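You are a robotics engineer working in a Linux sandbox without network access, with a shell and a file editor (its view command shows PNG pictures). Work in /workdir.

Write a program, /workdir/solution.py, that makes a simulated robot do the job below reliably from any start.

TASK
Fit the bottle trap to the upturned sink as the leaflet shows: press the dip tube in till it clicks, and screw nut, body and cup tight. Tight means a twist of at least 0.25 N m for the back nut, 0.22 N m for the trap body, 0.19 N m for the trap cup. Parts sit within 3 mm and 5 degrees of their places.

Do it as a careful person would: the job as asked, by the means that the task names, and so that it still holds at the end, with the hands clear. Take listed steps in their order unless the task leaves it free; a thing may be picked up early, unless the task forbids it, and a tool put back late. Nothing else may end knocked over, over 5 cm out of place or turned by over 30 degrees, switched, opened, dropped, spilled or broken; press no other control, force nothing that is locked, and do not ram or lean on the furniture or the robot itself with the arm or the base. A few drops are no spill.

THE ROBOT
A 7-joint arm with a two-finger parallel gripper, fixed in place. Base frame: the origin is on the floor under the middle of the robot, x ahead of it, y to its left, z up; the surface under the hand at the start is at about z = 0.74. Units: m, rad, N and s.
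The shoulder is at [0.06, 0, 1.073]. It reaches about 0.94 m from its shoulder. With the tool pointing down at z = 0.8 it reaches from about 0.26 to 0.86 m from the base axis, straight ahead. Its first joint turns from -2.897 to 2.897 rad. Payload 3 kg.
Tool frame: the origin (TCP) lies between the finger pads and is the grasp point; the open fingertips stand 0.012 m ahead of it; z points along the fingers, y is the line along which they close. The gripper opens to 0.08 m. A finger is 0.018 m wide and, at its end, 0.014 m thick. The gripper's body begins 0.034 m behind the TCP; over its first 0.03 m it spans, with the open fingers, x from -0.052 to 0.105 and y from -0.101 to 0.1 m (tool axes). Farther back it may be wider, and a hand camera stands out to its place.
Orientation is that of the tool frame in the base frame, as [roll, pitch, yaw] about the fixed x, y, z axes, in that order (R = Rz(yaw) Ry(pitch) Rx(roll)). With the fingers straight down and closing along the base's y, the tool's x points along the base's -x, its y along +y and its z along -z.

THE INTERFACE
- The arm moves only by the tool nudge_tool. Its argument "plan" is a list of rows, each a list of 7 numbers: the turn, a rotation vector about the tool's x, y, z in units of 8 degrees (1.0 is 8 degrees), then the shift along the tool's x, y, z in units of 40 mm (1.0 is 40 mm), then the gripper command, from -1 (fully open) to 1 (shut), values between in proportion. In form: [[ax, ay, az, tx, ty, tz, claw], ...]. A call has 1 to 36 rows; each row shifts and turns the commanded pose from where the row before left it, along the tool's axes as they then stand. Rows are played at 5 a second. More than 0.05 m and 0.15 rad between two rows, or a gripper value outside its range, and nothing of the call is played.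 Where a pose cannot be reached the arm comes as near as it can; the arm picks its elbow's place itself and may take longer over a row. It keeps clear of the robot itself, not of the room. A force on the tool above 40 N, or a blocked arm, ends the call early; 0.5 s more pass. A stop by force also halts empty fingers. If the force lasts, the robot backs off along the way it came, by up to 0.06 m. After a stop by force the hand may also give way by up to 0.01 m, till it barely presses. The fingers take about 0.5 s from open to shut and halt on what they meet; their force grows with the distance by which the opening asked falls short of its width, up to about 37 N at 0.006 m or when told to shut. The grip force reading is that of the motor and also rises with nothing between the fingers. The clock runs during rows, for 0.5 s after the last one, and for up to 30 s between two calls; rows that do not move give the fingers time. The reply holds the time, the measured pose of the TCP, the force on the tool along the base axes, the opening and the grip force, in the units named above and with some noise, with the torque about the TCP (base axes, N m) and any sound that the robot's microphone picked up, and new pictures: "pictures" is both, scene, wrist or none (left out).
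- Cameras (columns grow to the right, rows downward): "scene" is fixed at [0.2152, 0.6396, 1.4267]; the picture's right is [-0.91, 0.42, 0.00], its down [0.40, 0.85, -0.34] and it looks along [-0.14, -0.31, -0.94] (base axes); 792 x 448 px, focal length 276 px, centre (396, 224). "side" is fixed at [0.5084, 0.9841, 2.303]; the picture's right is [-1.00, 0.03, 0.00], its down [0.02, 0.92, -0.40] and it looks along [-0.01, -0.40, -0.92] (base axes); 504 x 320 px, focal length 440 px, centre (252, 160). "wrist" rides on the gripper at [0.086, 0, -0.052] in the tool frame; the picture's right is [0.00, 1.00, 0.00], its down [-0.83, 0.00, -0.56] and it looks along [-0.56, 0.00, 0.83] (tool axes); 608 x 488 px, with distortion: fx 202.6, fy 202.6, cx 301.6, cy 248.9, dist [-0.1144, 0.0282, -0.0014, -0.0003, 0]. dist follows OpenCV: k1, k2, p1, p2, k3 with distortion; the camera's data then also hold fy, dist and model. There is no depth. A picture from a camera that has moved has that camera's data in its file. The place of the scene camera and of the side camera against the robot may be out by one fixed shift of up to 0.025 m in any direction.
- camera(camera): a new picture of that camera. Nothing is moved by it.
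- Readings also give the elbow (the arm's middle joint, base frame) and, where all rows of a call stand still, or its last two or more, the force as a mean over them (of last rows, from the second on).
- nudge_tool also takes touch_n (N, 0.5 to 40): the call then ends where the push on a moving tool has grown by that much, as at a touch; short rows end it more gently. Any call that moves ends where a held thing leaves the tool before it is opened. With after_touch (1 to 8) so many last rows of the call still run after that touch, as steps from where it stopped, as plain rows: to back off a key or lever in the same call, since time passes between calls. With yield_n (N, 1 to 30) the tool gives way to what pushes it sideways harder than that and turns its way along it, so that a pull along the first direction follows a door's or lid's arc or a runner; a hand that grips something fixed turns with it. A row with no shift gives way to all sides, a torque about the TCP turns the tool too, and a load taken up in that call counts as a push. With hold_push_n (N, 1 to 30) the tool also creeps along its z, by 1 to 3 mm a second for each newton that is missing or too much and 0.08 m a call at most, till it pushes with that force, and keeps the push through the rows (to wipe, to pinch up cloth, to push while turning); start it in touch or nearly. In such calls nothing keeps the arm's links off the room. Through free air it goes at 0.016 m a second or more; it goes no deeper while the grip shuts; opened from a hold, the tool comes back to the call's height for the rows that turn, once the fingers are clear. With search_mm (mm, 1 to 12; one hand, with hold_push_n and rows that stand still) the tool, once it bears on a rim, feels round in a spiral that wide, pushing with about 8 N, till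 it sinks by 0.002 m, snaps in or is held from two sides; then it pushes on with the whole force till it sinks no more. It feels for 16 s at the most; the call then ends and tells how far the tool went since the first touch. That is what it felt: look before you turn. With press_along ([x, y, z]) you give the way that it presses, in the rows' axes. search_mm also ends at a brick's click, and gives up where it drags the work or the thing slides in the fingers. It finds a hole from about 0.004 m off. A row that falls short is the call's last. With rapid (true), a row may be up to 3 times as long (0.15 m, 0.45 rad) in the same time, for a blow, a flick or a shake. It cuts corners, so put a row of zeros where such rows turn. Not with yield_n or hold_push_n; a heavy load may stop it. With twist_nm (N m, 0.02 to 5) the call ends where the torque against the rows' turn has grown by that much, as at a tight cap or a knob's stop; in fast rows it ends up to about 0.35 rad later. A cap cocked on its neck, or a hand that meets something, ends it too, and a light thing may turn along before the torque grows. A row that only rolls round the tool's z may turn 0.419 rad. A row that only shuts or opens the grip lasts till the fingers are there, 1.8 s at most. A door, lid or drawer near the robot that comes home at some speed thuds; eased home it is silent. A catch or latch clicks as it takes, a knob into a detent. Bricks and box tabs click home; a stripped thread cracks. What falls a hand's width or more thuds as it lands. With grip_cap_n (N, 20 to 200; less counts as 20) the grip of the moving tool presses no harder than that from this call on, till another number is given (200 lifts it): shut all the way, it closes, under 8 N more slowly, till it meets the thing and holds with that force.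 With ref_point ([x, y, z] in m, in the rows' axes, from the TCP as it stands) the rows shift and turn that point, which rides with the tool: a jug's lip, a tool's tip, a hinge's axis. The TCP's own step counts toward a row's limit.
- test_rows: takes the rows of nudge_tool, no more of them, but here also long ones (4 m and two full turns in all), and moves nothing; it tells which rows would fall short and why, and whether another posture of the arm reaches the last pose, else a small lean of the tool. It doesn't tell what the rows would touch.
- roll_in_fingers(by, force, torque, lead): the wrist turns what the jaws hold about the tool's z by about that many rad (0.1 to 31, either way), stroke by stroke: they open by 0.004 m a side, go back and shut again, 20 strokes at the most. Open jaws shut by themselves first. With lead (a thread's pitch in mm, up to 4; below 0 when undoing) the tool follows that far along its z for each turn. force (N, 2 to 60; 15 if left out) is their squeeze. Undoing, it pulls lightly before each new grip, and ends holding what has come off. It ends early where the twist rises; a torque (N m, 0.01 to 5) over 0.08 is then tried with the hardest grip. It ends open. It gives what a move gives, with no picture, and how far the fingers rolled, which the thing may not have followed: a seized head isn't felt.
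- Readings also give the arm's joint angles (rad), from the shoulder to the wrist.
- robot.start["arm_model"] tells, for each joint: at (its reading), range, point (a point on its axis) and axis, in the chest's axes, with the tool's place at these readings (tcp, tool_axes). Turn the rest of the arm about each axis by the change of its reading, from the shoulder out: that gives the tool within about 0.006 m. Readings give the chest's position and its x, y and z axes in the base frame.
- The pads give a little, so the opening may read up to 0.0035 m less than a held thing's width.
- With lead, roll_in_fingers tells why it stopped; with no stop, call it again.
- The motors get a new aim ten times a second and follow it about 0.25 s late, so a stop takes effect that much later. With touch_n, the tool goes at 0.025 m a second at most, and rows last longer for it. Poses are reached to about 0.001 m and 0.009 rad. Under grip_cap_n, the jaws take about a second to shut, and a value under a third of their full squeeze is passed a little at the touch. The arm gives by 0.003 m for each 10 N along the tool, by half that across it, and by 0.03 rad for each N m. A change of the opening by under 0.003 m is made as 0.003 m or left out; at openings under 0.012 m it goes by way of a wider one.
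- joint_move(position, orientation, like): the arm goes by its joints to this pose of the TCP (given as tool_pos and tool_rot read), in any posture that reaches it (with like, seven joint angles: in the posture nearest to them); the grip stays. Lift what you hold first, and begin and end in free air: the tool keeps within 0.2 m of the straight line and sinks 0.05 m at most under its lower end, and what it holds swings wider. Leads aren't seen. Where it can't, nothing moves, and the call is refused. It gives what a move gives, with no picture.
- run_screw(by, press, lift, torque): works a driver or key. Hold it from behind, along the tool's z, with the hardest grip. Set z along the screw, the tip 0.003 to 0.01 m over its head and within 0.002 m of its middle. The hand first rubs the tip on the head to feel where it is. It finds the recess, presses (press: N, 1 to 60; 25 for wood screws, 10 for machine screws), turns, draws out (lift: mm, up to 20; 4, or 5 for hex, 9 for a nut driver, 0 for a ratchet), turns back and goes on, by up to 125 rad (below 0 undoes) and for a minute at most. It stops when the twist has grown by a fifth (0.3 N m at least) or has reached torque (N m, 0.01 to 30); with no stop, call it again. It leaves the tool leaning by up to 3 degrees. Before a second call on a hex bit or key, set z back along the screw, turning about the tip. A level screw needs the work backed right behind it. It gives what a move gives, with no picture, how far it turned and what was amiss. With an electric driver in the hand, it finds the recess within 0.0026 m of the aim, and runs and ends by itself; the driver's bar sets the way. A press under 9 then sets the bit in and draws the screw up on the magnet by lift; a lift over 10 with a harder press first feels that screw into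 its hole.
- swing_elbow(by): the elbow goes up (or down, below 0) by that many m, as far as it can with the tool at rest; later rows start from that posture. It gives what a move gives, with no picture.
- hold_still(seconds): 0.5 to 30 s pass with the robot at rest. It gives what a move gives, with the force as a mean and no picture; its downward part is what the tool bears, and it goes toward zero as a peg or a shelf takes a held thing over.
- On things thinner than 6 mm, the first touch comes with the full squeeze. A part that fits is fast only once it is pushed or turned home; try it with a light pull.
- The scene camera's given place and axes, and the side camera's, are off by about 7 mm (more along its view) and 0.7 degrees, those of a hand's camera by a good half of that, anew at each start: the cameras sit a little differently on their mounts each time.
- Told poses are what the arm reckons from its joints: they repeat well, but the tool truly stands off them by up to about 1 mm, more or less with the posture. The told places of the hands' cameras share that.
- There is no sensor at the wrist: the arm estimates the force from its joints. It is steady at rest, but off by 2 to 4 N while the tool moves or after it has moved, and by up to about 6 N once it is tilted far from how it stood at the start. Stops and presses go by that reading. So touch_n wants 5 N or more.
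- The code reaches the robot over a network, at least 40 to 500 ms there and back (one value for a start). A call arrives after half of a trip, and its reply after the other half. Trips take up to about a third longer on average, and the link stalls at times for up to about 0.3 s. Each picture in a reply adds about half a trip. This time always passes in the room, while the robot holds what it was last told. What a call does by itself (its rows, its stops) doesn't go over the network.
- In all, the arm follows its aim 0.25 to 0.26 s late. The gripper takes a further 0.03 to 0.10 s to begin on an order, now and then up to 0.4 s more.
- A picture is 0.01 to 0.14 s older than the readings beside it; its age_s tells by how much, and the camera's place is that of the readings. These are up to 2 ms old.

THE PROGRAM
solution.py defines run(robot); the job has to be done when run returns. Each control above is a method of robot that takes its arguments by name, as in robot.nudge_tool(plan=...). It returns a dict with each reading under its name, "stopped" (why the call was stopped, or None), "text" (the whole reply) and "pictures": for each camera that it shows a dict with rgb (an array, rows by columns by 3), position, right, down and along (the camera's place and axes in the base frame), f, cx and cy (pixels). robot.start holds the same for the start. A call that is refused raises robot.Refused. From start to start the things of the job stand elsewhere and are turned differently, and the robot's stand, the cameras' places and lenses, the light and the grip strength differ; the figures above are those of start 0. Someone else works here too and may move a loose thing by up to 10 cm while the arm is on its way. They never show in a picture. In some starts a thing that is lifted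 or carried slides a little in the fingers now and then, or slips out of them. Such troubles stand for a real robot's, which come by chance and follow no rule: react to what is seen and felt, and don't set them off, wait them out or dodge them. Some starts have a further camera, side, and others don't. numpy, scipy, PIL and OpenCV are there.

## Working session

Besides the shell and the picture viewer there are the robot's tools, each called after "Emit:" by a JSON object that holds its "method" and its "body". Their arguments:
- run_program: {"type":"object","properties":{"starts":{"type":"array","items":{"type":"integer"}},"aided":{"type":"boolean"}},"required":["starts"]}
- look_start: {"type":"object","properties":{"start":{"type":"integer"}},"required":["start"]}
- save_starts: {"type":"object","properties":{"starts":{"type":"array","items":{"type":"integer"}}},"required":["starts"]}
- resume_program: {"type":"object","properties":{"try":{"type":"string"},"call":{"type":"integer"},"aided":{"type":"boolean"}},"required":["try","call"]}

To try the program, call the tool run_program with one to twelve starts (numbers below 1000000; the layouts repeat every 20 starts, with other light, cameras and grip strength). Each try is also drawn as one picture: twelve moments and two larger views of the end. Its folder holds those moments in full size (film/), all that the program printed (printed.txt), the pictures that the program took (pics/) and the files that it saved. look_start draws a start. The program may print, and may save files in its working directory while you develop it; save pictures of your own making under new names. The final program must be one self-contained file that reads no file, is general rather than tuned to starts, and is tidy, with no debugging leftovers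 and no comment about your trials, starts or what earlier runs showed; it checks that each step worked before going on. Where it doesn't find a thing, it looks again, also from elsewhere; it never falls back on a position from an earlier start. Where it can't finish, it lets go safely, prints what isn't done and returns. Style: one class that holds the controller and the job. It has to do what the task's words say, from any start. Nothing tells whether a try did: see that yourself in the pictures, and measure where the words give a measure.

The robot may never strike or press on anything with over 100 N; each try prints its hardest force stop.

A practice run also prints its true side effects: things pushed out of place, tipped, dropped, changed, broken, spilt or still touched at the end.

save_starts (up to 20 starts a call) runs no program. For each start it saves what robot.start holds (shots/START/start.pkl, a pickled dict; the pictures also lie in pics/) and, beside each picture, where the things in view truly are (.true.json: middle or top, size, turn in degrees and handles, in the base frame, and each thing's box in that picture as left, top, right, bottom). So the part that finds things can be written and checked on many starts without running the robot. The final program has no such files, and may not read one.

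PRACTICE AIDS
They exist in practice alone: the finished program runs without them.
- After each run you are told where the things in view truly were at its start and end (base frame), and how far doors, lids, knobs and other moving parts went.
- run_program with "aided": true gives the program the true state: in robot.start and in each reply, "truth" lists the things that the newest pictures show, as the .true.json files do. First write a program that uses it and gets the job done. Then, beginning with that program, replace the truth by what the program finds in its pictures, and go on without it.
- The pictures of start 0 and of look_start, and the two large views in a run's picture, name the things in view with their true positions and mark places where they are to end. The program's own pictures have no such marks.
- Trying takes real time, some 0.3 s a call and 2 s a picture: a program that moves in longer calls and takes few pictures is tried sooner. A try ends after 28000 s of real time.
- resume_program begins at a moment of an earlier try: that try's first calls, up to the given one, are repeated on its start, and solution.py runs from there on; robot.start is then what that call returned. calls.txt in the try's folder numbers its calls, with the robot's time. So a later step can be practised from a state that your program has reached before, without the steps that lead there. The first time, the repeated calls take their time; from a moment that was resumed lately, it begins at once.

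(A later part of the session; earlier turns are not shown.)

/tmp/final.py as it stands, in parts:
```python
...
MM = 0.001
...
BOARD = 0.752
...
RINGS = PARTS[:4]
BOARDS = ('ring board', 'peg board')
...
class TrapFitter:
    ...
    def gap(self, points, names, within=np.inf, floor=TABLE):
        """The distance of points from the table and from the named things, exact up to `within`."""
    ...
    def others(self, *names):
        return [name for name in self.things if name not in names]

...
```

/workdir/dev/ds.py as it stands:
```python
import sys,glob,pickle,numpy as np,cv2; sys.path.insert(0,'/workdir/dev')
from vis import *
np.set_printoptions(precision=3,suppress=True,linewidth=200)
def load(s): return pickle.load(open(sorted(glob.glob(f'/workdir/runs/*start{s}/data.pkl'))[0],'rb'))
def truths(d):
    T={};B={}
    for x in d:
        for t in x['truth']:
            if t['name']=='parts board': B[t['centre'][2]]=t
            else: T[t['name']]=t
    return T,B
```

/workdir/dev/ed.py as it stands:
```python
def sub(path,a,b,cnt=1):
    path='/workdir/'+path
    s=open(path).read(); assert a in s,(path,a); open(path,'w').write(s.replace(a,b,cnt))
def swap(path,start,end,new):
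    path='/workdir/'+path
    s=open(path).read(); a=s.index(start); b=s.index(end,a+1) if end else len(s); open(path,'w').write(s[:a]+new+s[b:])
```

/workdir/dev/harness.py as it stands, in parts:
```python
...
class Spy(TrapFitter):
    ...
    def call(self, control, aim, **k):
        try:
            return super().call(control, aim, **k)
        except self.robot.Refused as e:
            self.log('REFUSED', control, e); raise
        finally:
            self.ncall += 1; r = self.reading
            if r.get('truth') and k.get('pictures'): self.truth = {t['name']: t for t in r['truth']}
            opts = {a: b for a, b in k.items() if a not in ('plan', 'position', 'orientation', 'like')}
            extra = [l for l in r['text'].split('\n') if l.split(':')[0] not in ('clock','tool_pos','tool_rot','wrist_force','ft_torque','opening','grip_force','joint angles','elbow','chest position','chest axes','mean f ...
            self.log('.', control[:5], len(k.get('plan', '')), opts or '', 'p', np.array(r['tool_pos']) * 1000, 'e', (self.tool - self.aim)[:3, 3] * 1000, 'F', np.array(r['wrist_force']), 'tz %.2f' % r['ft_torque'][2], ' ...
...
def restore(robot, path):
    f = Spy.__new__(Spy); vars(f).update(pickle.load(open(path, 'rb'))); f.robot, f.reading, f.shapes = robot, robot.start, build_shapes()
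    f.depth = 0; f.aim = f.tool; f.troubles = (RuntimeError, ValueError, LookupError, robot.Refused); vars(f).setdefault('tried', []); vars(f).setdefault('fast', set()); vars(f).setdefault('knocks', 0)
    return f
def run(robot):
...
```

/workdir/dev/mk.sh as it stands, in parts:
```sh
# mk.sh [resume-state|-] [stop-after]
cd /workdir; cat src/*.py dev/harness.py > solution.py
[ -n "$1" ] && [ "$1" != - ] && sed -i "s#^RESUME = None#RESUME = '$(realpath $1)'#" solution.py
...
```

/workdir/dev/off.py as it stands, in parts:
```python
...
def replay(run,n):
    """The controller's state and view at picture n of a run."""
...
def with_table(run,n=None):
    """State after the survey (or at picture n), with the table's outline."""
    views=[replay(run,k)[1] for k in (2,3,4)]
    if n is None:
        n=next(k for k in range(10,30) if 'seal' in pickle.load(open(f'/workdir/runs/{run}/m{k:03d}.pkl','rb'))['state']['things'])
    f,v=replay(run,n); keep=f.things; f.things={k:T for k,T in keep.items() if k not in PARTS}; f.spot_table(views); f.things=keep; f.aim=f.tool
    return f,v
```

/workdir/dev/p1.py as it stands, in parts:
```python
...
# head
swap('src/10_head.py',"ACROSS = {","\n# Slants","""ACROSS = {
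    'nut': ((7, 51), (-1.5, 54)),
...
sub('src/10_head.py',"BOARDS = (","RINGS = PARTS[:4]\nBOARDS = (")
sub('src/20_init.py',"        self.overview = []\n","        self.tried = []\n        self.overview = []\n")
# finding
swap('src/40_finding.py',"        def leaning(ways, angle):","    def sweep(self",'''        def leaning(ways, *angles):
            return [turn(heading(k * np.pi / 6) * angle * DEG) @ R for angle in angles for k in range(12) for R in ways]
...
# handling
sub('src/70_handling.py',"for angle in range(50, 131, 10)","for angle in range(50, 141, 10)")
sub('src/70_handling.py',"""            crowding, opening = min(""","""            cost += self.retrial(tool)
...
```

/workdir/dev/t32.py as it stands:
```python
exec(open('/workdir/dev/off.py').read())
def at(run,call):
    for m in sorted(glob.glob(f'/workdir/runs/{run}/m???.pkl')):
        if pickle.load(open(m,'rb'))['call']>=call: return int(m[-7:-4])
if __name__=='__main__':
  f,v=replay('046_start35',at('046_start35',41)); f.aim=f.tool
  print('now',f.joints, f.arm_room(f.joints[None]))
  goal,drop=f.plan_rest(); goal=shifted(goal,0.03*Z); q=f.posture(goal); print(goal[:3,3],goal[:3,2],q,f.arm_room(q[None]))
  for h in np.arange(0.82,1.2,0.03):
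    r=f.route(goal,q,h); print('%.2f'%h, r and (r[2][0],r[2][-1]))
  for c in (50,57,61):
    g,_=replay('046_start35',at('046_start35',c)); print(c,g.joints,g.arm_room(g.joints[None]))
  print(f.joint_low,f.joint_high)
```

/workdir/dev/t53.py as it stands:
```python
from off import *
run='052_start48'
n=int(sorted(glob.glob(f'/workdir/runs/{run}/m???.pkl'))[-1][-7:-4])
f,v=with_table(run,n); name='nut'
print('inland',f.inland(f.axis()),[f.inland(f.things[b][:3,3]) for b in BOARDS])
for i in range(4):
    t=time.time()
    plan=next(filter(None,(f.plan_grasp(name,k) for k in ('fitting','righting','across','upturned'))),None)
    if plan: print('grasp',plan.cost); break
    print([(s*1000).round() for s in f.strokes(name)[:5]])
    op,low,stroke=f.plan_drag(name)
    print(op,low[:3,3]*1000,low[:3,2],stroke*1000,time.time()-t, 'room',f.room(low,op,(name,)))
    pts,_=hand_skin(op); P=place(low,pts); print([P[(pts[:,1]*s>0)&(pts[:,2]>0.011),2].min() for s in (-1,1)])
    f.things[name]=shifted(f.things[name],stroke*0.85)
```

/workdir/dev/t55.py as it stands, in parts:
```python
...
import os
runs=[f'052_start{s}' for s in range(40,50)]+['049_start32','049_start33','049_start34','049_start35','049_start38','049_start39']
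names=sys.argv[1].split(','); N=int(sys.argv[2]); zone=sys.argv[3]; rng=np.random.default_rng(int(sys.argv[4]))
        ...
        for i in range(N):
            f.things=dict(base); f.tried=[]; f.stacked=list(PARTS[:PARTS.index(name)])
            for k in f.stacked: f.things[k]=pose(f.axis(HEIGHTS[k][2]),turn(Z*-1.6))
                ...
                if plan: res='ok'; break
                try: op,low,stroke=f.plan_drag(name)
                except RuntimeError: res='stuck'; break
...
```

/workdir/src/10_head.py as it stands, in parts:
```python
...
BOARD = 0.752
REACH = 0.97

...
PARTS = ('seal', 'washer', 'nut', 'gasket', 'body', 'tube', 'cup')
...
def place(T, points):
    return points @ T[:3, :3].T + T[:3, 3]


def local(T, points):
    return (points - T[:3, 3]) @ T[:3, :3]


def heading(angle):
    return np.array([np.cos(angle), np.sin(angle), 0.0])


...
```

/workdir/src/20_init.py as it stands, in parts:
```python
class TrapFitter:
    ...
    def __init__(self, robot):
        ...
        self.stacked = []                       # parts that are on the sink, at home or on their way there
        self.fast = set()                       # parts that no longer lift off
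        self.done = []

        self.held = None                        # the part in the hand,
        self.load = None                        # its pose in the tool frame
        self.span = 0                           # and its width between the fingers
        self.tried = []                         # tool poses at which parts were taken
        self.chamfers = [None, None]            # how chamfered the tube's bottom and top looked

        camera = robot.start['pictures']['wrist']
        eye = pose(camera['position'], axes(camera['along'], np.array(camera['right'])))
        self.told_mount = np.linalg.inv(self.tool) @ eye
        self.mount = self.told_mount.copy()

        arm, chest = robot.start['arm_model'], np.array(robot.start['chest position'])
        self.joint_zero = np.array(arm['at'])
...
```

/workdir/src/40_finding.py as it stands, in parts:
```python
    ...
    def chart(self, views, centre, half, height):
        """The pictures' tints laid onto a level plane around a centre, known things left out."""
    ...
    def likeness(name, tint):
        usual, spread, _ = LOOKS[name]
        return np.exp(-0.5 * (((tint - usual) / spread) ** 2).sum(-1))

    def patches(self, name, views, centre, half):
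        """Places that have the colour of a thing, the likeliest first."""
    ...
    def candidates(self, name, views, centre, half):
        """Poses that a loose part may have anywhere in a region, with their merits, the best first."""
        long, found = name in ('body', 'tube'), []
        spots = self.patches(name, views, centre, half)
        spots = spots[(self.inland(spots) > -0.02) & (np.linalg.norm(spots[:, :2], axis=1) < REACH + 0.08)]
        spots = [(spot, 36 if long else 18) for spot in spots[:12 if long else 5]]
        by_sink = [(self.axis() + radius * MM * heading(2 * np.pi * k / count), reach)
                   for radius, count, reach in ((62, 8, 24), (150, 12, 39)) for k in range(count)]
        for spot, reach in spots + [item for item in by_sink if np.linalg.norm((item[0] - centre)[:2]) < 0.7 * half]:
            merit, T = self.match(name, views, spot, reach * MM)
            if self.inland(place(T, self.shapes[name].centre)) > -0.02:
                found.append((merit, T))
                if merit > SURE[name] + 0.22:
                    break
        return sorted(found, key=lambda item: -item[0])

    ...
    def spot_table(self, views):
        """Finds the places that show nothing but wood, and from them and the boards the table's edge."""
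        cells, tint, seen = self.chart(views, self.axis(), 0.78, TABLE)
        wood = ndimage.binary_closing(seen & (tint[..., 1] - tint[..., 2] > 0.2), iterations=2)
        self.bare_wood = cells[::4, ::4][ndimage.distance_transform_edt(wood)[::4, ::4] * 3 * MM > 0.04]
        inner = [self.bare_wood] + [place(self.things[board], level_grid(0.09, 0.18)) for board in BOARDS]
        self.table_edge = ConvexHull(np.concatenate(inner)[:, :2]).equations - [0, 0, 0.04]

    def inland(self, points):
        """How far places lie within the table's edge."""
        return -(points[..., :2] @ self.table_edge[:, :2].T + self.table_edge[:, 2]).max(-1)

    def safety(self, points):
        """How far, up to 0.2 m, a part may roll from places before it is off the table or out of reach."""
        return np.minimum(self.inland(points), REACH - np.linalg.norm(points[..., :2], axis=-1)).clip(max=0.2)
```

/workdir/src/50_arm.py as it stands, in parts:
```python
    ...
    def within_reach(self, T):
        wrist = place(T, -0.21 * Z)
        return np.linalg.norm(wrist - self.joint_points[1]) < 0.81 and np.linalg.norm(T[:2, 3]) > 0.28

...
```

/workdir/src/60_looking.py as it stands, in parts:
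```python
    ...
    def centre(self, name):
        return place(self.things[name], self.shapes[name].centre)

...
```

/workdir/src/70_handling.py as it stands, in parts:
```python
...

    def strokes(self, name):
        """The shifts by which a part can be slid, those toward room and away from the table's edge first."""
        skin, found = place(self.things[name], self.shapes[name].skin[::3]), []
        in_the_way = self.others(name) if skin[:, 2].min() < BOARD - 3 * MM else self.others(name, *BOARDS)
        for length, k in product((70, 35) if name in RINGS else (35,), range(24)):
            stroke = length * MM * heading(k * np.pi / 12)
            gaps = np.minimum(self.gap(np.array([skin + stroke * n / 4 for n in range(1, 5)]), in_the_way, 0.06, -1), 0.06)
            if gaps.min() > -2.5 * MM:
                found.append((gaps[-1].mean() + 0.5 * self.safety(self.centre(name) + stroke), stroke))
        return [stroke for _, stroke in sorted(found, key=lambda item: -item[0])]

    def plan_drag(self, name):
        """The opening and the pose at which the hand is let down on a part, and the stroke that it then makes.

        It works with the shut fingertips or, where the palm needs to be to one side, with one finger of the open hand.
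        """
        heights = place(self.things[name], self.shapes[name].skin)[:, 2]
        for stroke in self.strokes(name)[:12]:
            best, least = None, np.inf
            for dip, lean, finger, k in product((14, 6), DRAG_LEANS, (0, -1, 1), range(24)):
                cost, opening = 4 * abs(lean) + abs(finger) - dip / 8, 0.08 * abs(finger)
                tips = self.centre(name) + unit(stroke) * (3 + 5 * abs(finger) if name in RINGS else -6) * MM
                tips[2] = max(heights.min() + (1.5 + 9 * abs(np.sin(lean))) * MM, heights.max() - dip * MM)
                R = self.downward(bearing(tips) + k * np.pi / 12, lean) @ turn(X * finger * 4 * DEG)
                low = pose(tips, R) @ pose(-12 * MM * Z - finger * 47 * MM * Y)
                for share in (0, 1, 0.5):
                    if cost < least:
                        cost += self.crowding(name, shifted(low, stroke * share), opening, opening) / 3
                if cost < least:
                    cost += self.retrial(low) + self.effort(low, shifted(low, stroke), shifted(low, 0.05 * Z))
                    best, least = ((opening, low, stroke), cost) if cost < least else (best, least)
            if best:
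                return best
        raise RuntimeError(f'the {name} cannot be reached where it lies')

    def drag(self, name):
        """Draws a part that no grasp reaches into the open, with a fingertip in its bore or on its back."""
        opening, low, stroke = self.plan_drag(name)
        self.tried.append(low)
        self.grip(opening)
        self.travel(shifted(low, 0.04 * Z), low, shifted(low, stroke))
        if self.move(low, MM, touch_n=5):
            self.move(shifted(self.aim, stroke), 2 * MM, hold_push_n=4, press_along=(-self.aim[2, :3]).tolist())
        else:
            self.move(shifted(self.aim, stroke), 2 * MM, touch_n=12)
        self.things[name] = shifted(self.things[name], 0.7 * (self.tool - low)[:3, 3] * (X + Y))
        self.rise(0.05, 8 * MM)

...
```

View /workdir/dev/a.png

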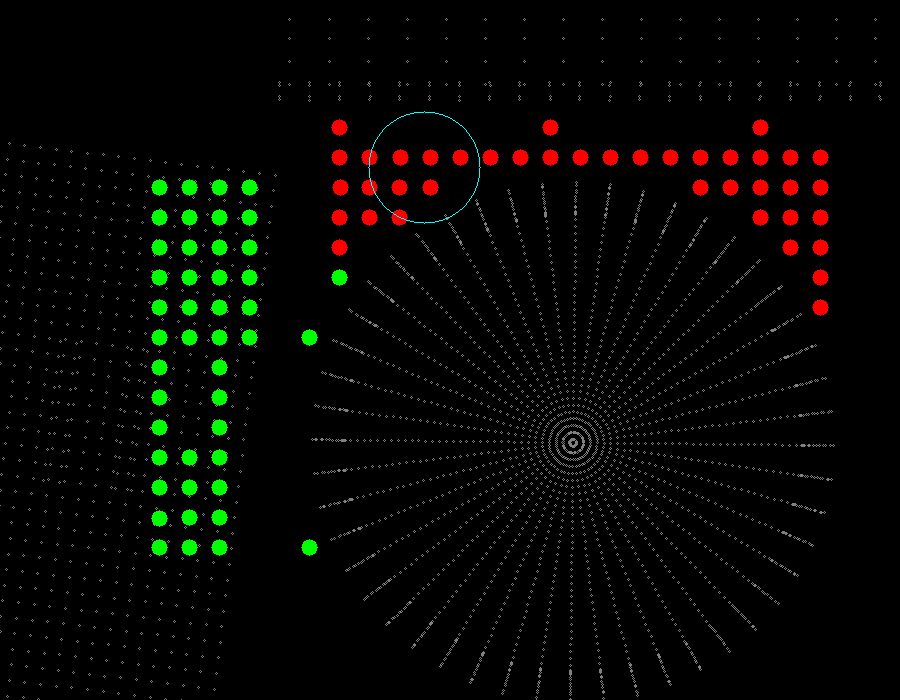

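```bash
cd /workdir; cat > /tmp/e4.py <<'E'
import sys; sys.path.insert(0,'/workdir/dev')
from ed import *
swap('src/70_handling.py','    def strokes(','    def plan_drag(','''    def strokes(self, name):
        """The shifts by which a part can be slid, the best first: toward room, safety and where it has not been."""
        skin, found = place(self.things[name], self.shapes[name].skin[::3]), []
        in_the_way = self.others(name) if skin[:, 2].min() < BOARD - 3 * MM else self.others(name, *BOARDS)
        for length, k in product((70, 35) if name in RINGS else (35,), range(24)):
            stroke = length * MM * heading(k * np.pi / 12)
            gaps = self.gap(np.linspace(skin + stroke / 4, skin + stroke, 4), in_the_way, 0.06, -1).clip(max=0.06)
            if gaps.min() > -2.5 * MM:
                end = self.centre(name) + stroke
                novelty = np.linalg.norm(end - self.dead_ends, axis=1).clip(max=0.06).sum()
                found.append((gaps[-1].mean() + 0.5 * (self.safety(end) + novelty), stroke))
        return [stroke for _, stroke in sorted(found, key=lambda item: -item[0])]

''')
sub('src/70_handling.py','''        opening, low, stroke = self.plan_drag(name)
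''','''        self.dead_ends.append(self.centre(name))
        opening, low, stroke = self.plan_drag(name)
''')
sub('src/20_init.py','''        self.chamfers = [None''','''        self.dead_ends = []                     # places at which parts could not be taken
        self.chamfers = [None''')
E
python /tmp/e4.py; cd dev; sed -i 's/^    print(\[(s\*1000)/    f.dead_ends.append(f.centre(name)); print([(s*1000)/' t53.py; python t53.py | grep -v float64
sed -i 's/f.tried=\[\];/f.tried=[]; f.dead_ends=[];/; s/^                try: op,low/                f.dead_ends.append(f.centre(name))\n                try: op,low/' t55.py
(timeout 570 python t55.py cup,tube 2 far 0 > c1.txt 2>&1 &  timeout 570 python t55.py cup,body,tube 2 sink 1 > c2.txt 2>&1; wait); cat c1.txt; echo; cat c2.txt
```

```text
[array([-70.,   0.,   0.]), array([-34.,   9.,   0.]), array([-30.,  17.,   0.]), array([-35.,   0.,   0.]), array([ 61., -35.,   0.])]
0.08 [464.75 561.52 766.2 ] [-0.05  0.05 -1.  ] [-33.81   9.06   0.  ] 3.4866931438446045 room 0.0022201532544552753
[array([-35.,   0.,   0.]), array([-34.,  -9.,   0.]), array([-30., -17.,   0.]), array([ 61., -35.,   0.]), array([-9., 34.,  0.])]
0.08 [427.98 555.95 766.2 ] [-0.06  0.03 -1.  ] [-35.   0.   0.] 2.531816244125366 room 0.0010116721028779318
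[array([-25., -25.,   0.]), array([ 68., -18.,   0.]), array([25., 25.,  0.]), array([70.,  0.,  0.]), array([30., 17.,  0.])]
0.0 [445.93 536.41 762.58] [-0.04 -0.24 -0.97] [-24.75 -24.75   0.  ] 2.8002216815948486 room 0.0006628963632849582
grasp 4.546672790977537
Still running in the background as job /tmp/bash_jobs.1000/dae8e38e9322 (pid 12895).
```

```bash
cd /workdir/dev; cat c1.txt; echo; cat c2.txt
```

```text
052_start40 tube stuck 0 [-511.  255.] r 0.97 rs 571 leaflet [-485.  -17.] 96s
052_start41 tube stuck 0 [321. 399.] r 0.99 rs 512 leaflet [331.  34.] 70s
052_start42 cup stuck 0 [-362.  372.] r 1.02 rs 519 leaflet [-332.  -36.] 78s
052_start42 tube stuck 0 [284. 411.] r 1.02 rs 499 leaflet [266. 211.] 71s
052_start43 cup stuck 0 [693. -29.] r 1.01 rs 693 leaflet [ 597. -361.] 96s

052_start46 tube stuck 0 [ 14. 176.] r 0.83 rs 177 leaflet [ -81. -125.] 74s
```

```bash
cd /workdir; cat > /tmp/e5.py <<'E'
import sys; sys.path.insert(0,'/workdir/dev')
from ed import *
sub('src/10_head.py','REACH = 0.97','REACH = 0.92')
sub('src/40_finding.py','''        return np.minimum(self.inland(points), REACH - np.linalg.norm(points[..., :2], axis=-1)).clip(max=0.2)
''','''        away = np.linalg.norm((points - self.joint_points[0])[..., :2], axis=-1)
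        return np.minimum(self.inland(points), REACH - away).clip(max=0.2)
''')
sub('src/40_finding.py','''        spots = spots[(self.inland(spots) > -0.02) & (np.linalg.norm(spots[:, :2], axis=1) < REACH + 0.08)]
''','''        spots = spots[(self.inland(spots) > -0.02) & (self.safety(spots) > -0.08)]
''')
sub('src/70_handling.py','''                cost, opening = 4 * abs(lean) + abs(finger) - dip / 8, 0.08 * abs(finger)
''','''                opening = 0.08 * abs(finger)
''')
sub('src/70_handling.py','''                for share in (0, 1, 0.5):
''','''                cost = 4 * abs(lean) + abs(finger) - dip / 8 if self.within_reach(low) else np.inf
                for share in (0, 1, 0.5):
''')
sub('src/70_handling.py','self.strokes(name)[:12]','self.strokes(name)[:10]')
sub('dev/harness.py',"vars(f).setdefault('knocks', 0)\n","""vars(f).setdefault('knocks', 0); vars(f).setdefault('dead_ends', [])
    if 'overview' in vars(f):
        keep = f.things; f.things = {k: T for k, T in keep.items() if k not in PARTS}; f.spot_table(f.overview); f.things = keep; del f.overview
""")
sub('dev/harness.py',"""if a not in ('plan', 'position', 'orientation', 'like')}""","""if a not in ('plan', 'position', 'orientation', 'like')}
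            if control == 'joint_move' and r['stopped']: opts['like'] = np.round(k['like'], 2).tolist()""")
E
python /tmp/e5.py; sh dev/mk.sh runs/052_start48/s_nut_278.pkl nut; sed -n '293,298p' runs/052_start48/calls.txt; grep -c REFUSED runs/052_start48/log.txt
```

```text
293 574.0 s joint_move
294 575.1 s nudge_tool
295 576.9 s nudge_tool
296 578.5 s joint_move
297 579.2 s nudge_tool
298 582.2 s joint_move
0
```

Emit:
{"method": "resume_program", "body": {"try": "052_start48", "call": 295, "aided": true}}

```text
start 48: the program ran to its end; ended at 828 s after 112 calls; force stops 1, the hardest at 40 N; side effects: none; picture: runs/053_start48/film.png
truly, at the start (base frame, m): upturned steel sink middle [0.473, 0.375, 0.807], turned -44.0 degrees; rubber seal middle [0.3, 0.54, 0.762], turned -47.0 degrees; plastic washer middle [0.226, 0.621, 0.762], turned -47.0 degrees; stepped gasket middle [0.183, 0.512, 0.757], turned 4.0 degrees; back nut middle [0.376, 0.654, 0.758], turned 138.0 degrees; trap body middle [0.643, 0.257, 0.771], turned 77.0 degrees; dip tube middle [0.636, 0.115, 0.765], turned 91.0 degrees; trap cup middle [0.75, 0.106, 0.778], turned 148.0 degrees; parts board middle [0.252, 0.57, 0.75], turned -47.0 degrees
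truly, at the end (base frame, m): upturned steel sink middle [0.473, 0.375, 0.807], turned -43.0 degrees; rubber seal middle [0.473, 0.375, 0.83], turned -91.0 degrees; plastic washer middle [0.472, 0.375, 0.835], turned -27.0 degrees; stepped gasket middle [0.182, 0.512, 0.757], turned 4.0 degrees; back nut middle [0.473, 0.375, 0.844], turned 134.0 degrees; trap body middle [0.643, 0.257, 0.771], turned 77.0 degrees; dip tube middle [0.636, 0.115, 0.765], turned 91.0 degrees; trap cup middle [0.75, 0.106, 0.778], turned 148.0 degrees; leaflet middle [0.701, 0.549, 0.873], turned -42.0 degrees; parts board middle [0.25, 0.571, 0.75], turned -47.0 degrees; parts board middle [0.704, 0.11, 0.761], turned -45.0 degrees
seal: fitted
washer: fitted
calls 390 pics 128 clock 827.7 real 186
```

```bash
cd /workdir; grep -v '< match' runs/053_start48/log.txt | awk '/> drag/{f=1} f' | sed 's/ q [-0-9. ]*/ /' | grep -E -v '\. joint|pictures' | cut -c1-190 | head -70
```

```text
[290 601s]      > drag nut
[291 608s]        . nudge 1  p [497.2 524.7 876.3] e [ 0.3  0.2 -0.1] F [-0.7 -0.1  0.6] tz -0.03 op 79.9 
[293 617s]        . nudge 36 {'touch_n': 5} p [464.6 561.2 771.6] e [-0.2 -0.1  0.1] F [-0.4 -0.3  1.6] tz 0.03 op 79.9 
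[294 619s]        . nudge 5 {'touch_n': 5} p [464.5 561.5 766.6] e [-0.3  0.1  0. ] F [0.  0.6 1.9] tz -0.07 op 79.9 
[295 623s]        . nudge 18 {'touch_n': 12} p [430.7 570.1 767.2] e [-0.2 -0.3  0.7] F [-0.4 -0.7  0.1] tz 0.11 op 79.9 
[296 625s]        . nudge 7  p [430.6 569.9 816.4] e [-0.3 -0.5 -0.1] F [-0.7  0.  -0.2] tz -0.08 op 79.9 
[296 625s]      < drag = None  (13s)
[296 625s]      > locate nut
[296 625s]        > look_closely nut [482.2 533.8 748.7]
[300 631s]        < look_closely = [0.799,[476.8 536.  740. ]]  (6s)
[300 631s]      < locate = None nut at [476.7 535.8 747. ] tilt 0.0 err [ 0.7 -0.2  0. ] true tilt 0 (6s)
[300 631s]      < plan_grasp nut = None  (0s)
[300 631s]      < plan_grasp nut = None  (0s)
[300 631s]      < plan_grasp nut = None  (0s)
[300 631s]      < plan_grasp nut = None  (0s)
[300 631s]      > drag nut
[301 636s]        . nudge 1  p [485.4 523.8 877. ] e [ 0.4 -0.1  0.1] F [-2.6  0.3  0.5] tz 0.07 op 79.9 
[303 646s]        . nudge 36 {'touch_n': 5} p [439.9 574.1 768.6] e [0.  0.2 0.4] F [-0.5 -0.2  0.5] tz -0.07 op 79.9 
[304 647s]        . nudge 5 {'touch_n': 5} p [439.6 573.9 763.3] e [-0.2  0.   0. ] F [-0.8 -2.   1.6] tz 0.07 op 79.9 
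[305 655s]        . nudge 35 {'touch_n': 12} p [421.2 641.3 763.2] e [-0.5 -0.2 -0. ] F [ 0.3 -0.1  1.3] tz -0.05 op 79.9 
[306 657s]        . nudge 7  p [421.2 641.2 813.2] e [-0.5 -0.3 -0. ] F [-0.6  0.  -0.5] tz -0.02 op 79.9 
[306 657s]      < drag = None  (12s)
[306 657s]      > locate nut
[306 657s]        > look_closely nut [463.6 583.  747. ]
[310 663s]        < look_closely = [0.793,[460.8 601.3 739.8]]  (5s)
[310 663s]      < locate = None nut at [460.7 601.2 747. ] tilt 0.0 err [0.7 0.2 0. ] true tilt 0 (5s)
[310 663s]      < plan_grasp nut = plan(cost 3.4 slant 10 h 20 op 67 skew 0)  (0s)
[310 663s]      > pick nut plan(cost 3.4 slant 10 h 20 op 67 skew 0)
[311 666s]        . nudge 1  p [467.  573.5 875.4] e [-0.   0.2  0.2] F [-0.5  0.   0.3] tz 0.02 op 67.1 
[315 673s]        . nudge 11 {'touch_n': 8} p [459.7 600.4 763.5] e [-0.  -0.  -0.3] F [-1.9 -0.2  0.1] tz -0.01 op 67.1 
[316 675s]        . nudge 5 {'touch_n': 8} p [459.9 600.8 759.8] e [-0.5  0.1 -0.1] F [-1.1  0.6  2.6] tz -0.05 op 67.1 
[317 676s]        . nudge 1  p [459.9 600.8 759.8] e [-0.5  0.1 -0.1] F [-1.1  0.7  2.6] tz -0.07 op 50.3 
[318 678s]        . nudge 6  p [460.2 600.5 799.8] e [-0.2 -0.2 -0.1] F [-1.  -0.3  0.1] tz -0.08 op 50.3 
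[319 679s]        < check_load view = None nut at [460.8 600.8 786.7] tilt 0.2 err [-0.2 -0.2 -0.3] true tilt 0 load [ 2.9 -0.  19.6] axis [-17.4  -0.  -98.5] (0s)
[320 680s]        . nudge 1  p [447.3 584.9 799.5] e [-1.   0.1 -0.5] F [-0.5 -0.4  0.2] tz 0.02 op 50.3 
[320 680s]      < pick = None  (8s)
[320 680s]    < fetch = None  (67s)
[320 680s]    > set_on nut
[320 680s]      > hover nut
[321 681s]        . nudge 1  p [446.9 584.3 828.7] e [-0.4 -0.6 -0.7] F [-0.4  0.5 -0.2] tz -0.01 op 50.3 
[324 688s]        < check_load view = None nut at [473.4 375.5 911.1] tilt 0.1 err [0.4 0.5 0.1] true tilt 0 load [ 2.9 -0.  19.6] axis [-17.4  -0.1 -98.5] (0s)
[324 688s]        < track_stack [view] = True sink at [472.6 374.8 807. ] tilt 0.0 err [-0.4 -0.2 -0. ] true tilt 0 axis [472.6 374.8 740. ] (0s)
[325 689s]        . nudge 3  p [473.1 375.1 902.7] e [-0.1  0.4 -0.1] F [ 1.1 -0.5 -0.1] tz 0.13 op 50.3 
[326 690s]        < check_load view = None nut at [472.5 375.3 890.1] tilt 0.1 err [0.5 0.3 0.1] true tilt 0 load [ 2.9 -0.  19.6] axis [-17.4  -0.1 -98.5] (0s)
[326 690s]        < track_stack [view] = True sink at [472.8 374.8 807. ] tilt 0.0 err [-0.2 -0.2 -0. ] true tilt 0 axis [472.8 374.8 740. ] (0s)
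[326 690s]      < hover = arr  (8s)
[327 692s]      . nudge 3  p [473.1 374.5 897.1] e [-0.2 -0.1  0.3] F [-0.2  0.6 -0.7] tz 0.06 op 50.3 
[328 699s]        . nudge 35 {'touch_n': 6} p [473.4 374.7 865.8] e [0.  0.1 0. ] F [-1.   0.1  1.6] tz 0.00 op 50.3 stopped in row 34: the force on the tool changed by as much as was asked;
[328 699s]      < lower 103.000 = 105.992  (4s)
[329 700s]      . nudge 1  p [473.4 374.7 865.8] e [ 0.   0.1 -0.7] F [-0.4  0.6 -1. ] tz 0.00 op 50.3 
[330 701s]      . nudge 1  p [473.2 374.7 866.9] e [-0.2  0.1  0.4] F [0.3 0.  1.5] tz -0.05 op 62.3 
[331 702s]      . nudge 5  p [479.3 373.  902.1] e [-0.2 -0.5  0.1] F [ 0.5  0.6 -0.5] tz -0.01 op 62.3 
[331 702s]    < set_on = None  (15s)
[331 702s]    > screw nut
[331 702s]      > regrip nut
[331 702s]        > stand_over 144 0.069 3.270
[332 703s]          . nudge 1  p [479.2 373.  902.2] e [-0.3 -0.5  0.2] F [ 0.6  0.6 -0.3] tz -0.02 op 69.3 
[333 704s]          . nudge 1  p [479.5 372.8 926. ] e [ 0.3 -0.2  0. ] F [0.5 0.3 1.2] tz 0.07 op 69.3 
[336 706s]          < track_stack [view] = True sink at [472.5 374.9 807. ] tilt 0.0 err [ 0.5 -0.1 -0. ] true tilt 0 axis [472.5 374.9 740. ] (0s)
[337 707s]          . nudge 1  p [472.6 375.  895.9] e [ 0.1  0.1 -0.1] F [-0.8 -0.2  0.6] tz 0.05 op 69.3 
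[337 707s]        < stand_over = None  (2s)
[338 708s]        . nudge 1  p [472.7 374.8 895.8] e [ 0.2 -0.1 -0.2] F [-0.2  0.4  0.9] tz 0.00 op 69.3 
[339 711s]        . nudge 11 {'touch_n': 8} p [472.3 374.9 864.8] e [-0.2 -0.   0.3] F [-0.2 -0.7  1.1] tz 0.05 op 69.3 
[340 712s]        . nudge 1  p [472.3 375.  864.7] e [-0.2  0.1  0.2] F [-0.3 -0.6  1.3] tz 0.05 op 50.3 
[340 712s]      < regrip = None  (4s)
[341 714s]      . nudge 7 {'hold_push_n': 4} p [472.3 375.  864.7] e [-0.2  0.1  0. ] F [-0.8 -1.2  3.9] tz 0.04 op 50.3 
[342 716s]      . nudge 7 {'hold_push_n': 8} p [472.3 375.  864.7] e [-0.2  0.1  0. ] F [-1.9 -2.3  8.2] tz 0.05 op 50.3 
[343 724s]      . nudge 33 {'hold_push_n': 14, 'twist_nm': 0.38} p [472.9 374.8 863.3] e [ 0.4 -0.1  0. ] F [-3.6 -4.8 15.2] tz 0.05 op 50.3 
[344 726s]      . nudge 7 {'hold_push_n': 2} p [472.9 374.7 863.4] e [ 0.4 -0.2  0. ] F [-0.5 -1.   3.4] tz 0.02 op 50.3 
[344 726s]      > regrip nut
```

```bash
cd /workdir; ls dev/e_*; grep -v '\] *\. ' runs/052_start42/log.txt | awk '/> install tube/{f=1} f' | grep -E 'look_closely|locate|pick|put_down|chamfer|spot_parts' | grep -v '> look_closely' | cut -c1-150 | head -70; grep 'left the tool' runs/052_start42/log.txt | grep '\] *\. ' | cut -c1-150
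```

```text
dev/e_chaos.py
dev/e_chaos2.py
dev/e_close.py
dev/e_gasket.py
[354 692s]      > locate tube
[358 701s]        < look_closely = [0.389,[523.4 280.9 764. ]]  (7s)
[366 730s]        < look_closely = [0.217,[382.8  76.4 747.5]]  (15s)
[370 740s]        < look_closely = [0.251,[685.9 306.3 761.5]]  (8s)
[374 747s]        < look_closely = [0.402,[523.5 280.  764.8]]  (7s)
[382 775s]        < look_closely = [0.161,[334.4 126.4 748.1]]  (13s)
[386 784s]        < look_closely = [0.397,[523.5 280.8 763.6]]  (7s)
[390 790s]        < look_closely = [0.389,[523.4 280.7 763.9]]  (6s)
[400 814s]        < look_closely = [0.150,[ 25.  430.2 754.6]]  (9s)
[404 822s]        < look_closely = [0.299,[-95.1 515.8 754.2]]  (7s)
[408 830s]        < look_closely = [0.217,[224.3 720.  748.8]]  (7s)
[423 856s]        < look_closely = [0.374,[524.7 282.6 770. ]]  (9s)
[426 864s]        < look_closely = RAISED RuntimeError("the arm was blocked (arm near the robot's body); the commanded pose is now the measured one") 
[426 864s]      < locate = RAISED RuntimeError("the arm was blocked (arm near the robot's body); the commanded pose is now the measured one") unknown 
[428 867s]    > locate_sink
[432 875s]    < locate_sink = None  (6s)
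[432 875s]    > spot_parts
[442 892s]    < spot_parts = None  (14s)
[442 892s]      > locate tube
[449 904s]        < look_closely = [0.379,[523.3 280.7 763.9]]  (10s)
[457 921s]        < look_closely = [0.365,[414.1 192.8 762.7]]  (7s)
[461 939s]        < look_closely = [0.098,[292.3 149.4 754. ]]  (12s)
[465 948s]        < look_closely = [0.182,[682.8 258.4 771. ]]  (7s)
[473 977s]        < look_closely = [0.218,[348.7 111.2 748.5]]  (13s)
[477 994s]        < look_closely = [0.175,[402.5  58.9 748.7]]  (12s)
[481 1004s]        < look_closely = [0.400,[523.5 281.  763.8]]  (7s)
[491 1030s]        < look_closely = [0.165,[ 28.4 426.5 755.2]]  (9s)
[495 1037s]        < look_closely = [0.306,[115.9 601.  769.3]]  (6s)
[499 1044s]        < look_closely = [0.299,[-95.4 514.7 755.3]]  (5s)
[514 1069s]        < look_closely = [0.367,[523.5 280.8 763.7]]  (7s)
[516 1075s]        < look_closely = [0.033,[201.1 229.1 741. ]]  (4s)
[516 1075s]      < locate = None tube at [541.3 235.4 764.6] tilt 90.0 (149s)
[516 1075s]      > pick tube plan(cost 0.9 slant 63 h 91 op 42 skew 0)
[527 1094s]      < pick = None  (13s)
[527 1094s]      > measure_chamfer
[528 1100s]      < measure_chamfer = RAISED RuntimeError('the held thing left the tool; the commanded pose is now the measured one')  (6s)
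[530 1102s]      > locate tube
[534 1110s]        < look_closely = [0.140,[650.1  64.8 747.8]]  (5s)
[542 1130s]        < look_closely = [0.309,[573.2  26.7 757. ]]  (7s)
[546 1137s]        < look_closely = [0.207,[ 363.5 -145.   756.4]]  (5s)
[550 1143s]        < look_closely = [0.224,[ 428.7 -106.   747.2]]  (5s)
[558 1172s]        < look_closely = [0.175,[336.5 124.  748.8]]  (13s)
[562 1189s]        < look_closely = [0.164,[334.3 126.4 748.3]]  (11s)
[566 1198s]        < look_closely = [0.334,[409.5 215.2 755.1]]  (7s)
[576 1222s]        < look_closely = [0.222,[-185.2  656.6  756.7]]  (9s)
[580 1229s]        < look_closely = [0.197,[-88.3 551.  747.1]]  (6s)
[584 1236s]        < look_closely = [0.046,[ 11.2 447.2 751.7]]  (6s)
[595 1277s]        < look_closely = [0.252,[352.1 373.1 832.3]]  (19s)
[595 1277s]        < look_closely = [0.000,[182.6 251.7 752.6]]  (0s)
[599 1284s]        < look_closely = [0.266,[330.1 389.3 830.5]]  (6s)
[599 1284s]      < locate = None tube at [443.9 180.3 759.4] tilt 90.0 (171s)
[599 1284s]      > pick tube plan(cost 1.8 slant 63 h 92 op 42 skew 0)
[608 1300s]      < pick = RAISED RuntimeError('the fingers missed the tube')  (12s)
[610 1302s]      > locate tube
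[614 1309s]        < look_closely = [0.297,[419.1 226.3 757.1]]  (6s)
[622 1332s]        < look_closely = [0.812,[507.2   1.  752.8]]  (10s)
[622 1332s]      < locate = None tube at [554.5 -12.1 752.6] tilt 90.0 (31s)
[622 1332s]      > pick tube plan(cost 0.8 slant 63 h 91 op 42 skew 0)
[631 1346s]      < pick = None  (12s)
[631 1346s]      > measure_chamfer
[633 1352s]        < chamfer view = 0.319  (1s)
[633 1352s]      < measure_chamfer = 0.319  (12s)
[633 1352s]      > put_down
[642 1369s]      < put_down = None  (25s)
[642 1369s]      > locate tube
[647 1377s]        < look_closely = [0.709,[550.9 125.5 764.5]]  (7s)
[647 1377s]      < locate = None tube at [596.9 108.7 764.6] tilt 90.0 (7s)
[647 1377s]      > pick tube plan(cost 1.1 slant 63 h 91 op 42 skew 0)
[656 1391s]      < pick = None  (14s)
[656 1391s]      > measure_chamfer
[268 503s]        . nudge 6  p [608.9 103.8 889.9] e [0. 0. 0.] F [ 0.7  0.9 -0.9] tz -0.08 op 0.0 q 0.16 0.30 0.02 2.19 -0.01 0.65 -0.87  stopped in 
[281 527s]        . nudge 6  p [611.2 103.8 883.7] e [0. 0. 0.] F [ 2.   0.9 -1.1] tz -0.18 op 0.0 q 0.17 0.31 0.02 2.18 -0.01 0.64 -1.22  stopped in 
[528 1100s]        . joint 0  p [606.8  42.4 878.6] e [0. 0. 0.] F [ 0.6 -1.2 -0.3] tz -0.14 op 0.0 q 0.01 0.28 0.07 2.26 -0.25 0.56 -2.28  stopped: t
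```

```bash
cd /workdir; cat dev/t38.py | head -20; awk -F'[][ ]' '$2>=530 && $2<=543' runs/052_start42/log.txt | grep -v '\] *\. ' | cut -c1-120; python dev/t38.py 052_start42 532 534 536 538 540 542
```

```text
exec(open('/workdir/dev/t32.py').read().split("if __name__")[0])
run=sys.argv[1]; ims=[]
for c in map(int,sys.argv[2:]):
    n=at(run,c); im=cv2.imread(f'/workdir/runs/{run}/v{n:03d}.jpg'); cv2.putText(im,f'{c} v{n}',(4,20),0,0.7,(0,255,255),2); ims.append(cv2.resize(im,None,fx=0.8,fy=0.8,interpolation=cv2.INTER_AREA))
while len(ims)%3: ims.append(ims[0]*0)
cv2.imwrite('/workdir/dev/a.png',np.vstack([np.hstack(ims[i:i+3]) for i in range(0,len(ims),3)]))
[530 1102s]    < let_go = None  (1s)
[530 1102s]    > fetch tube
[530 1102s]      > locate tube
[530 1102s]        > look_closely tube [638.   21.1 768.3]
[534 1110s]          < match tube = [0.140,[650.1  64.8 747.8]]  (1s)
[534 1110s]        < look_closely = [0.140,[650.1  64.8 747.8]]  (5s)
[538 1116s]        < match tube = [0.364,[445.8 -64.  749.1]]  (1s)
[538 1116s]        < match tube = [0.123,[372.1 103.8 747.4]]  (1s)
[538 1116s]        < match tube = [0.217,[680.4 244.4 772.6]]  (1s)
[538 1116s]        < match tube = [0.227,[457.3 167.9 754.6]]  (1s)
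[538 1116s]        < match tube = [0.384,[576.3  30.  750.3]]  (1s)
[538 1116s]        < match tube = [0.212,[ 850.9 -163.1  748.7]]  (1s)
[538 1116s]        < match tube = [0.162,[513.9 270.3 766.9]]  (1s)
[538 1116s]        < match tube = [0.200,[642.  215.5 768.5]]  (1s)
[538 1116s]        < match tube = [0.175,[622.1 195.4 769.8]]  (1s)
[538 1116s]        < match tube = [0.202,[577.6 -96.5 749.1]]  (1s)
[538 1116s]        < match tube = [0.364,[445.8 -64.  749.1]]  (1s)
[538 1116s]        < match tube = [0.287,[ 837.8 -173.6  749.9]]  (1s)
[538 1116s]        > look_closely tube [610.6  64.9 751.9]
[542 1130s]          < match tube = [0.306,[573.   26.6 757.7]]  (1s)
[542 1130s]        < look_closely = [0.309,[573.2  26.7 757. ]]  (7s)
[542 1130s]        > look_closely tube [423.6 -98.2 776.3]
```

View /workdir/dev/a.png

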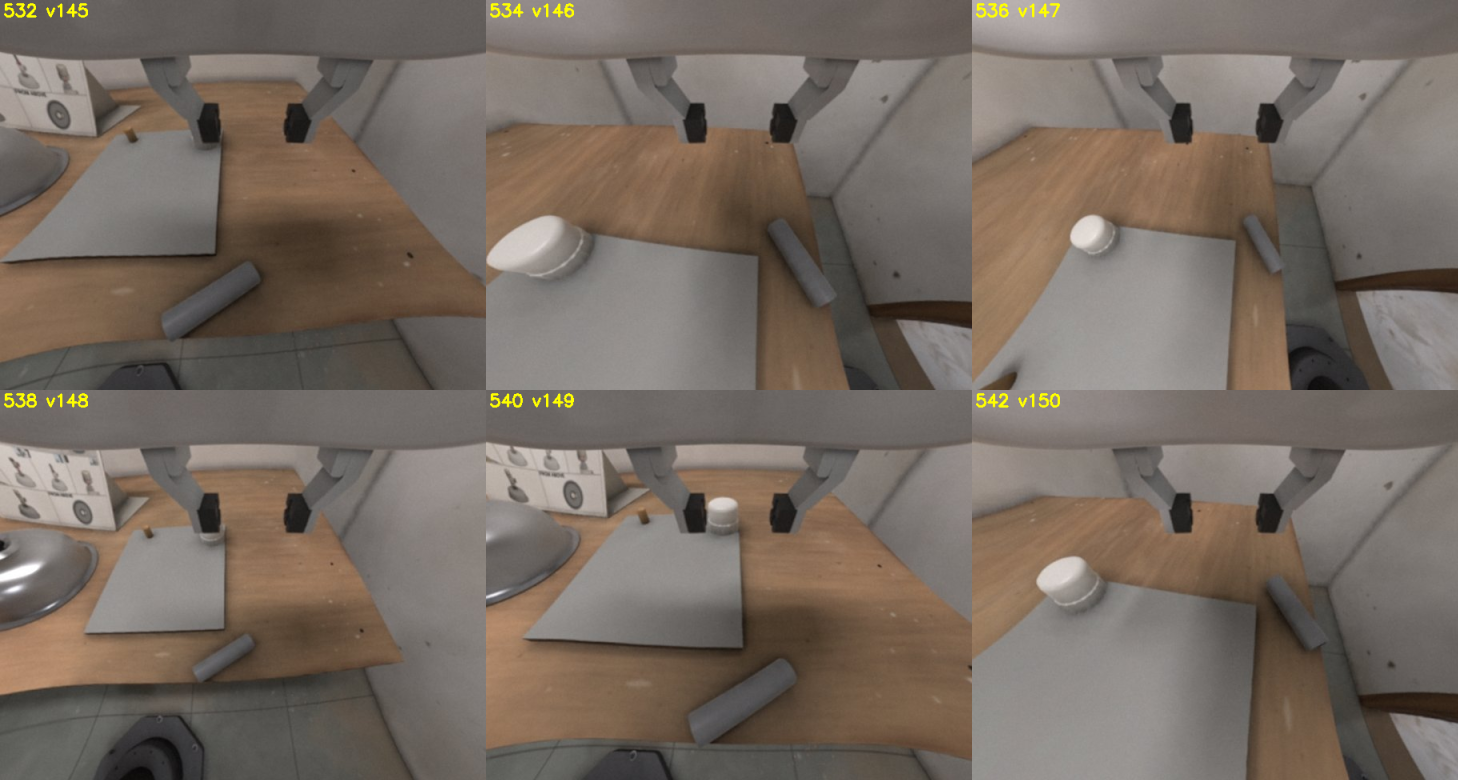

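```bash
cd /workdir/dev; cat > t57.py <<'E'
from off import *
run='052_start42'
f,v=with_table(run,148); views=[replay(run,147)[1],v]
centre=np.array([0.638,0.021,0.768]); truth=np.array([0.5545,-0.012,0.7526])
print(f.inland(truth))
name='tube'
height=BOARD+min(f.shapes[name].centre[2],20*MM)
cells,tint,seen=f.chart(views,centre,0.24,height)
i=np.unravel_index(np.linalg.norm((cells-truth)[...,:2],axis=-1).argmin(),seen.shape)
grey=np.clip(tint[...,0]*60+128,0,255).astype(np.uint8); med=(cv2.medianBlur(grey,51)-128.0)/60
print(tint[i[0]-2:i[0]+3,i[1]],med[i])
t2=tint.copy(); t2[...,0]-=med; like=f.likeness(name,t2)*seen
print((f.patches(name,views,centre,0.24)[:14,:2]*1000).round())
im=np.hstack([np.clip(tint[...,0]*120+128,0,255),np.clip(t2[...,0]*200+128,0,255),like*255,(f.inland(cells)>0)*255]).astype('uint8')
cv2.imwrite('a.png',cv2.resize(im[::-1],None,fx=2,fy=2))
E
python t57.py
```

```text
0.029759469862876642
[[-0.26 -0.    0.01]
 [-0.15 -0.03  0.04]
 [-0.13 -0.04  0.05]
 [-0.13 -0.04  0.04]
 [-0.14 -0.03  0.04]] -0.2833333333333333
[[ 452.  -66.]
 [ 410.   42.]
 [ 677.  192.]
 [ 515.  168.]
 [ 572.   99.]
 [ 875. -111.]
 [ 590.  231.]
 [ 638.  138.]
 [ 617.  198.]
 [ 542.  -84.]
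 [ 416. -120.]
 [ 779. -219.]
 [ 398. -201.]
 [ 485.  231.]]
```

View /workdir/dev/a.png

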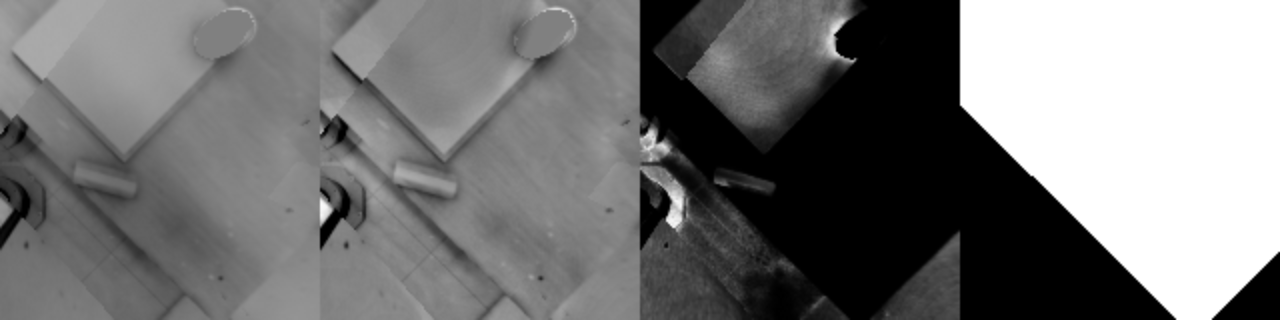

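```bash
cd /workdir/dev; cat > t58.py <<'E'
from off import *
runs=[f'052_start{s}' for s in range(40,50)]+['049_start32','049_start33','049_start34','049_start35','049_start38','049_start39']
for run in runs:
    f,v=with_table(run); out=[]
    for n in (v.n-4,v.n-3,v.n-2,v.n-1):
        w=replay(run,n)[1]; b=min(BOARDS,key=lambda b:np.linalg.norm((f.things[b]-w.tool)[:2,3]))
        cells,tint,seen=f.chart([w],f.things[b][:3,3],0.2,BOARD); q=np.abs(local(f.things[b],cells)[...,:2])-(0.13,0.145); d=q.max(-1)
        wood=seen&(d>0.015)&(d<0.05)&(tint[...,1]-tint[...,2]>0.2); board=seen&(d<-0.01)&(d>-0.04)
        out.append(np.median(tint[wood],0)-np.median(tint[board],0))
    print(run,np.round(np.median(out,0),2))
E
python t58.py; ls ../runs | tr '\n' ' '; cat e_chaos2.py
```

```text
052_start40 [-0.1   0.19 -0.2 ]
052_start41 [-0.1   0.19 -0.2 ]
052_start42 [-0.07  0.19 -0.2 ]
052_start43 [-0.07  0.19 -0.2 ]
052_start44 [-0.1   0.19 -0.2 ]
052_start45 [-0.07  0.19 -0.2 ]
052_start46 [-0.07  0.19 -0.21]
052_start47 [-0.09  0.19 -0.2 ]
052_start48 [-0.07  0.19 -0.2 ]
052_start49 [-0.08  0.19 -0.2 ]
049_start32 [-0.11  0.19 -0.2 ]
049_start33 [-0.07  0.19 -0.2 ]
049_start34 [-0.08  0.19 -0.2 ]
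049_start35 [-0.07  0.19 -0.2 ]
049_start38 [-0.09  0.19 -0.2 ]
049_start39 [-0.08  0.19 -0.2 ]
002_start1 003_start11 004_start4 005_start13 006_start13 007_start13 008_start13 009_start13 010_start13 011_start13 012_start13 013_start13 014_start13 015_start13 016_start13 017_start13 018_start13 019_start13 020_start13 021_start13 022_start13 023_start13 024_start13 025_start13 026_start20 026_start23 027_start21 027_start22 027_start24 027_start25 027_start26 027_start27 027_start28 027_start29 027_start30 028_start31 028_start32 028_start33 028_start34 028_start35 028_start36 028_start37 028_start38 028_start39 029_start13 030_start13 031_start13 032_start13 033_start13 034_start13 034_start2 035_start13 036_start13 037_start13 038_start1 038_start2 038_start3 038_start4 038_start5 038_start7 038_start8 038_start9 039_start13 040_start2 040_start4 041_start0 041_start2 042_start21 042_start23 042_start25 042_start26 043_start0 044_start24 044_start27 044_start28 044_start29 044_start30 044_start31 045_start24 046_start32 046_start33 046_start34 046_start35 046_start36 046_start37 046_start38 046_start39 047_start32 047_start33 047_start34 047_start35 047_start36 047_start37 047_start38 047_start39 048_start1 048_start2 048_start3 048_start4 048_start5 048_start6 048_start7 048_start8 049_start21 049_start27 049_start32 049_start33 049_start34 049_start35 049_start38 049_start39 050_start1 050_start11 050_start13 050_start16 050_start19 050_start3 050_start5 050_start9 051_start13 051_start25 051_start3 051_start32 051_start5 051_start9 052_start40 052_start41 052_start42 052_start43 052_start44 052_start45 052_start46 052_start47 052_start48 052_start49 053_start48 
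def refetch(f, name):
    for attempt in range(6):
        try:
            f.fetch(name); return True
        except LookupError as e:
            print('   ', repr(e), f.ncall); return False
        except (RuntimeError, ValueError, f.robot.Refused) as e:
            print('   ', name, 'trouble:', str(e)[:70], f.ncall); f.let_go()
    return False
def throw(f, name, rng):
    goal = pose(f.axis(HEIGHTS[name][0] + 30), f.fitting_turn(name)) @ np.linalg.inv(f.load)
    start = f.tool; frac = rng.uniform(0.25, 0.95)
    p = start[:3, 3] + (goal - start)[:3, 3] * frac; p[2] = max(goal[2, 3], start[2, 3]) + 0.01
    R = start[:3, :3] @ turn(turn_of(start[:3, :3].T @ goal[:3, :3]) * frac)
    way = unit((goal - start)[:3, 3] * (X + Y))
    try: f.travel(pose(p - 0.06 * way, R))
    except RuntimeError as e:
        if 'left the tool' in str(e): raise
        f.travel(shifted(goal, -0.12 * way + 0.01 * Z))
    shut = float(np.clip(1 - f.opening / 0.04, -1, 1)); step = (f.aim[:3, :3].T @ way * rng.uniform(0.4, 0.8)).tolist()
    f.call('nudge_tool', shifted(f.aim, 0 * way), plan=[[0, 0, 0, *step, shut]] + [[0, 0, 0, *step, -1]] * 3)
    f.aim = f.tool; f.opening = 0.08
def run(robot):
    t0 = time.time(); f = Spy(robot); rng = np.random.default_rng(int(robot.start['tool_pos'][0] * 1e4) + SEED)
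    f.survey()
    for name in ['gasket'] + rng.permutation(CHAOS)[:NPARTS].tolist():
        for k in range(4):
            f.save(name); n0 = f.ncall
            ok = refetch(f, name); t = f.truth.get(NAMES[name], {})
            print(name, k, 'calls', n0, '-', f.ncall, 'OK' if ok else 'FAILED', f.err(name) if ok else '')
            if not ok: break
            try:
                if k < 3 and time.time() - t0 < 1500: throw(f, name, rng)
                else: f.put_down(); break
            except (RuntimeError, robot.Refused) as e: print('    throw:', str(e)[:60])
            f.let_go()
        if time.time() - t0 > 1400: break
    print('calls', f.ncall, 'real %.0f' % (time.time() - t0))
SEED = 7; NPARTS = 2; CHAOS = ['nut', 'seal', 'washer', 'cup', 'body', 'tube']
```

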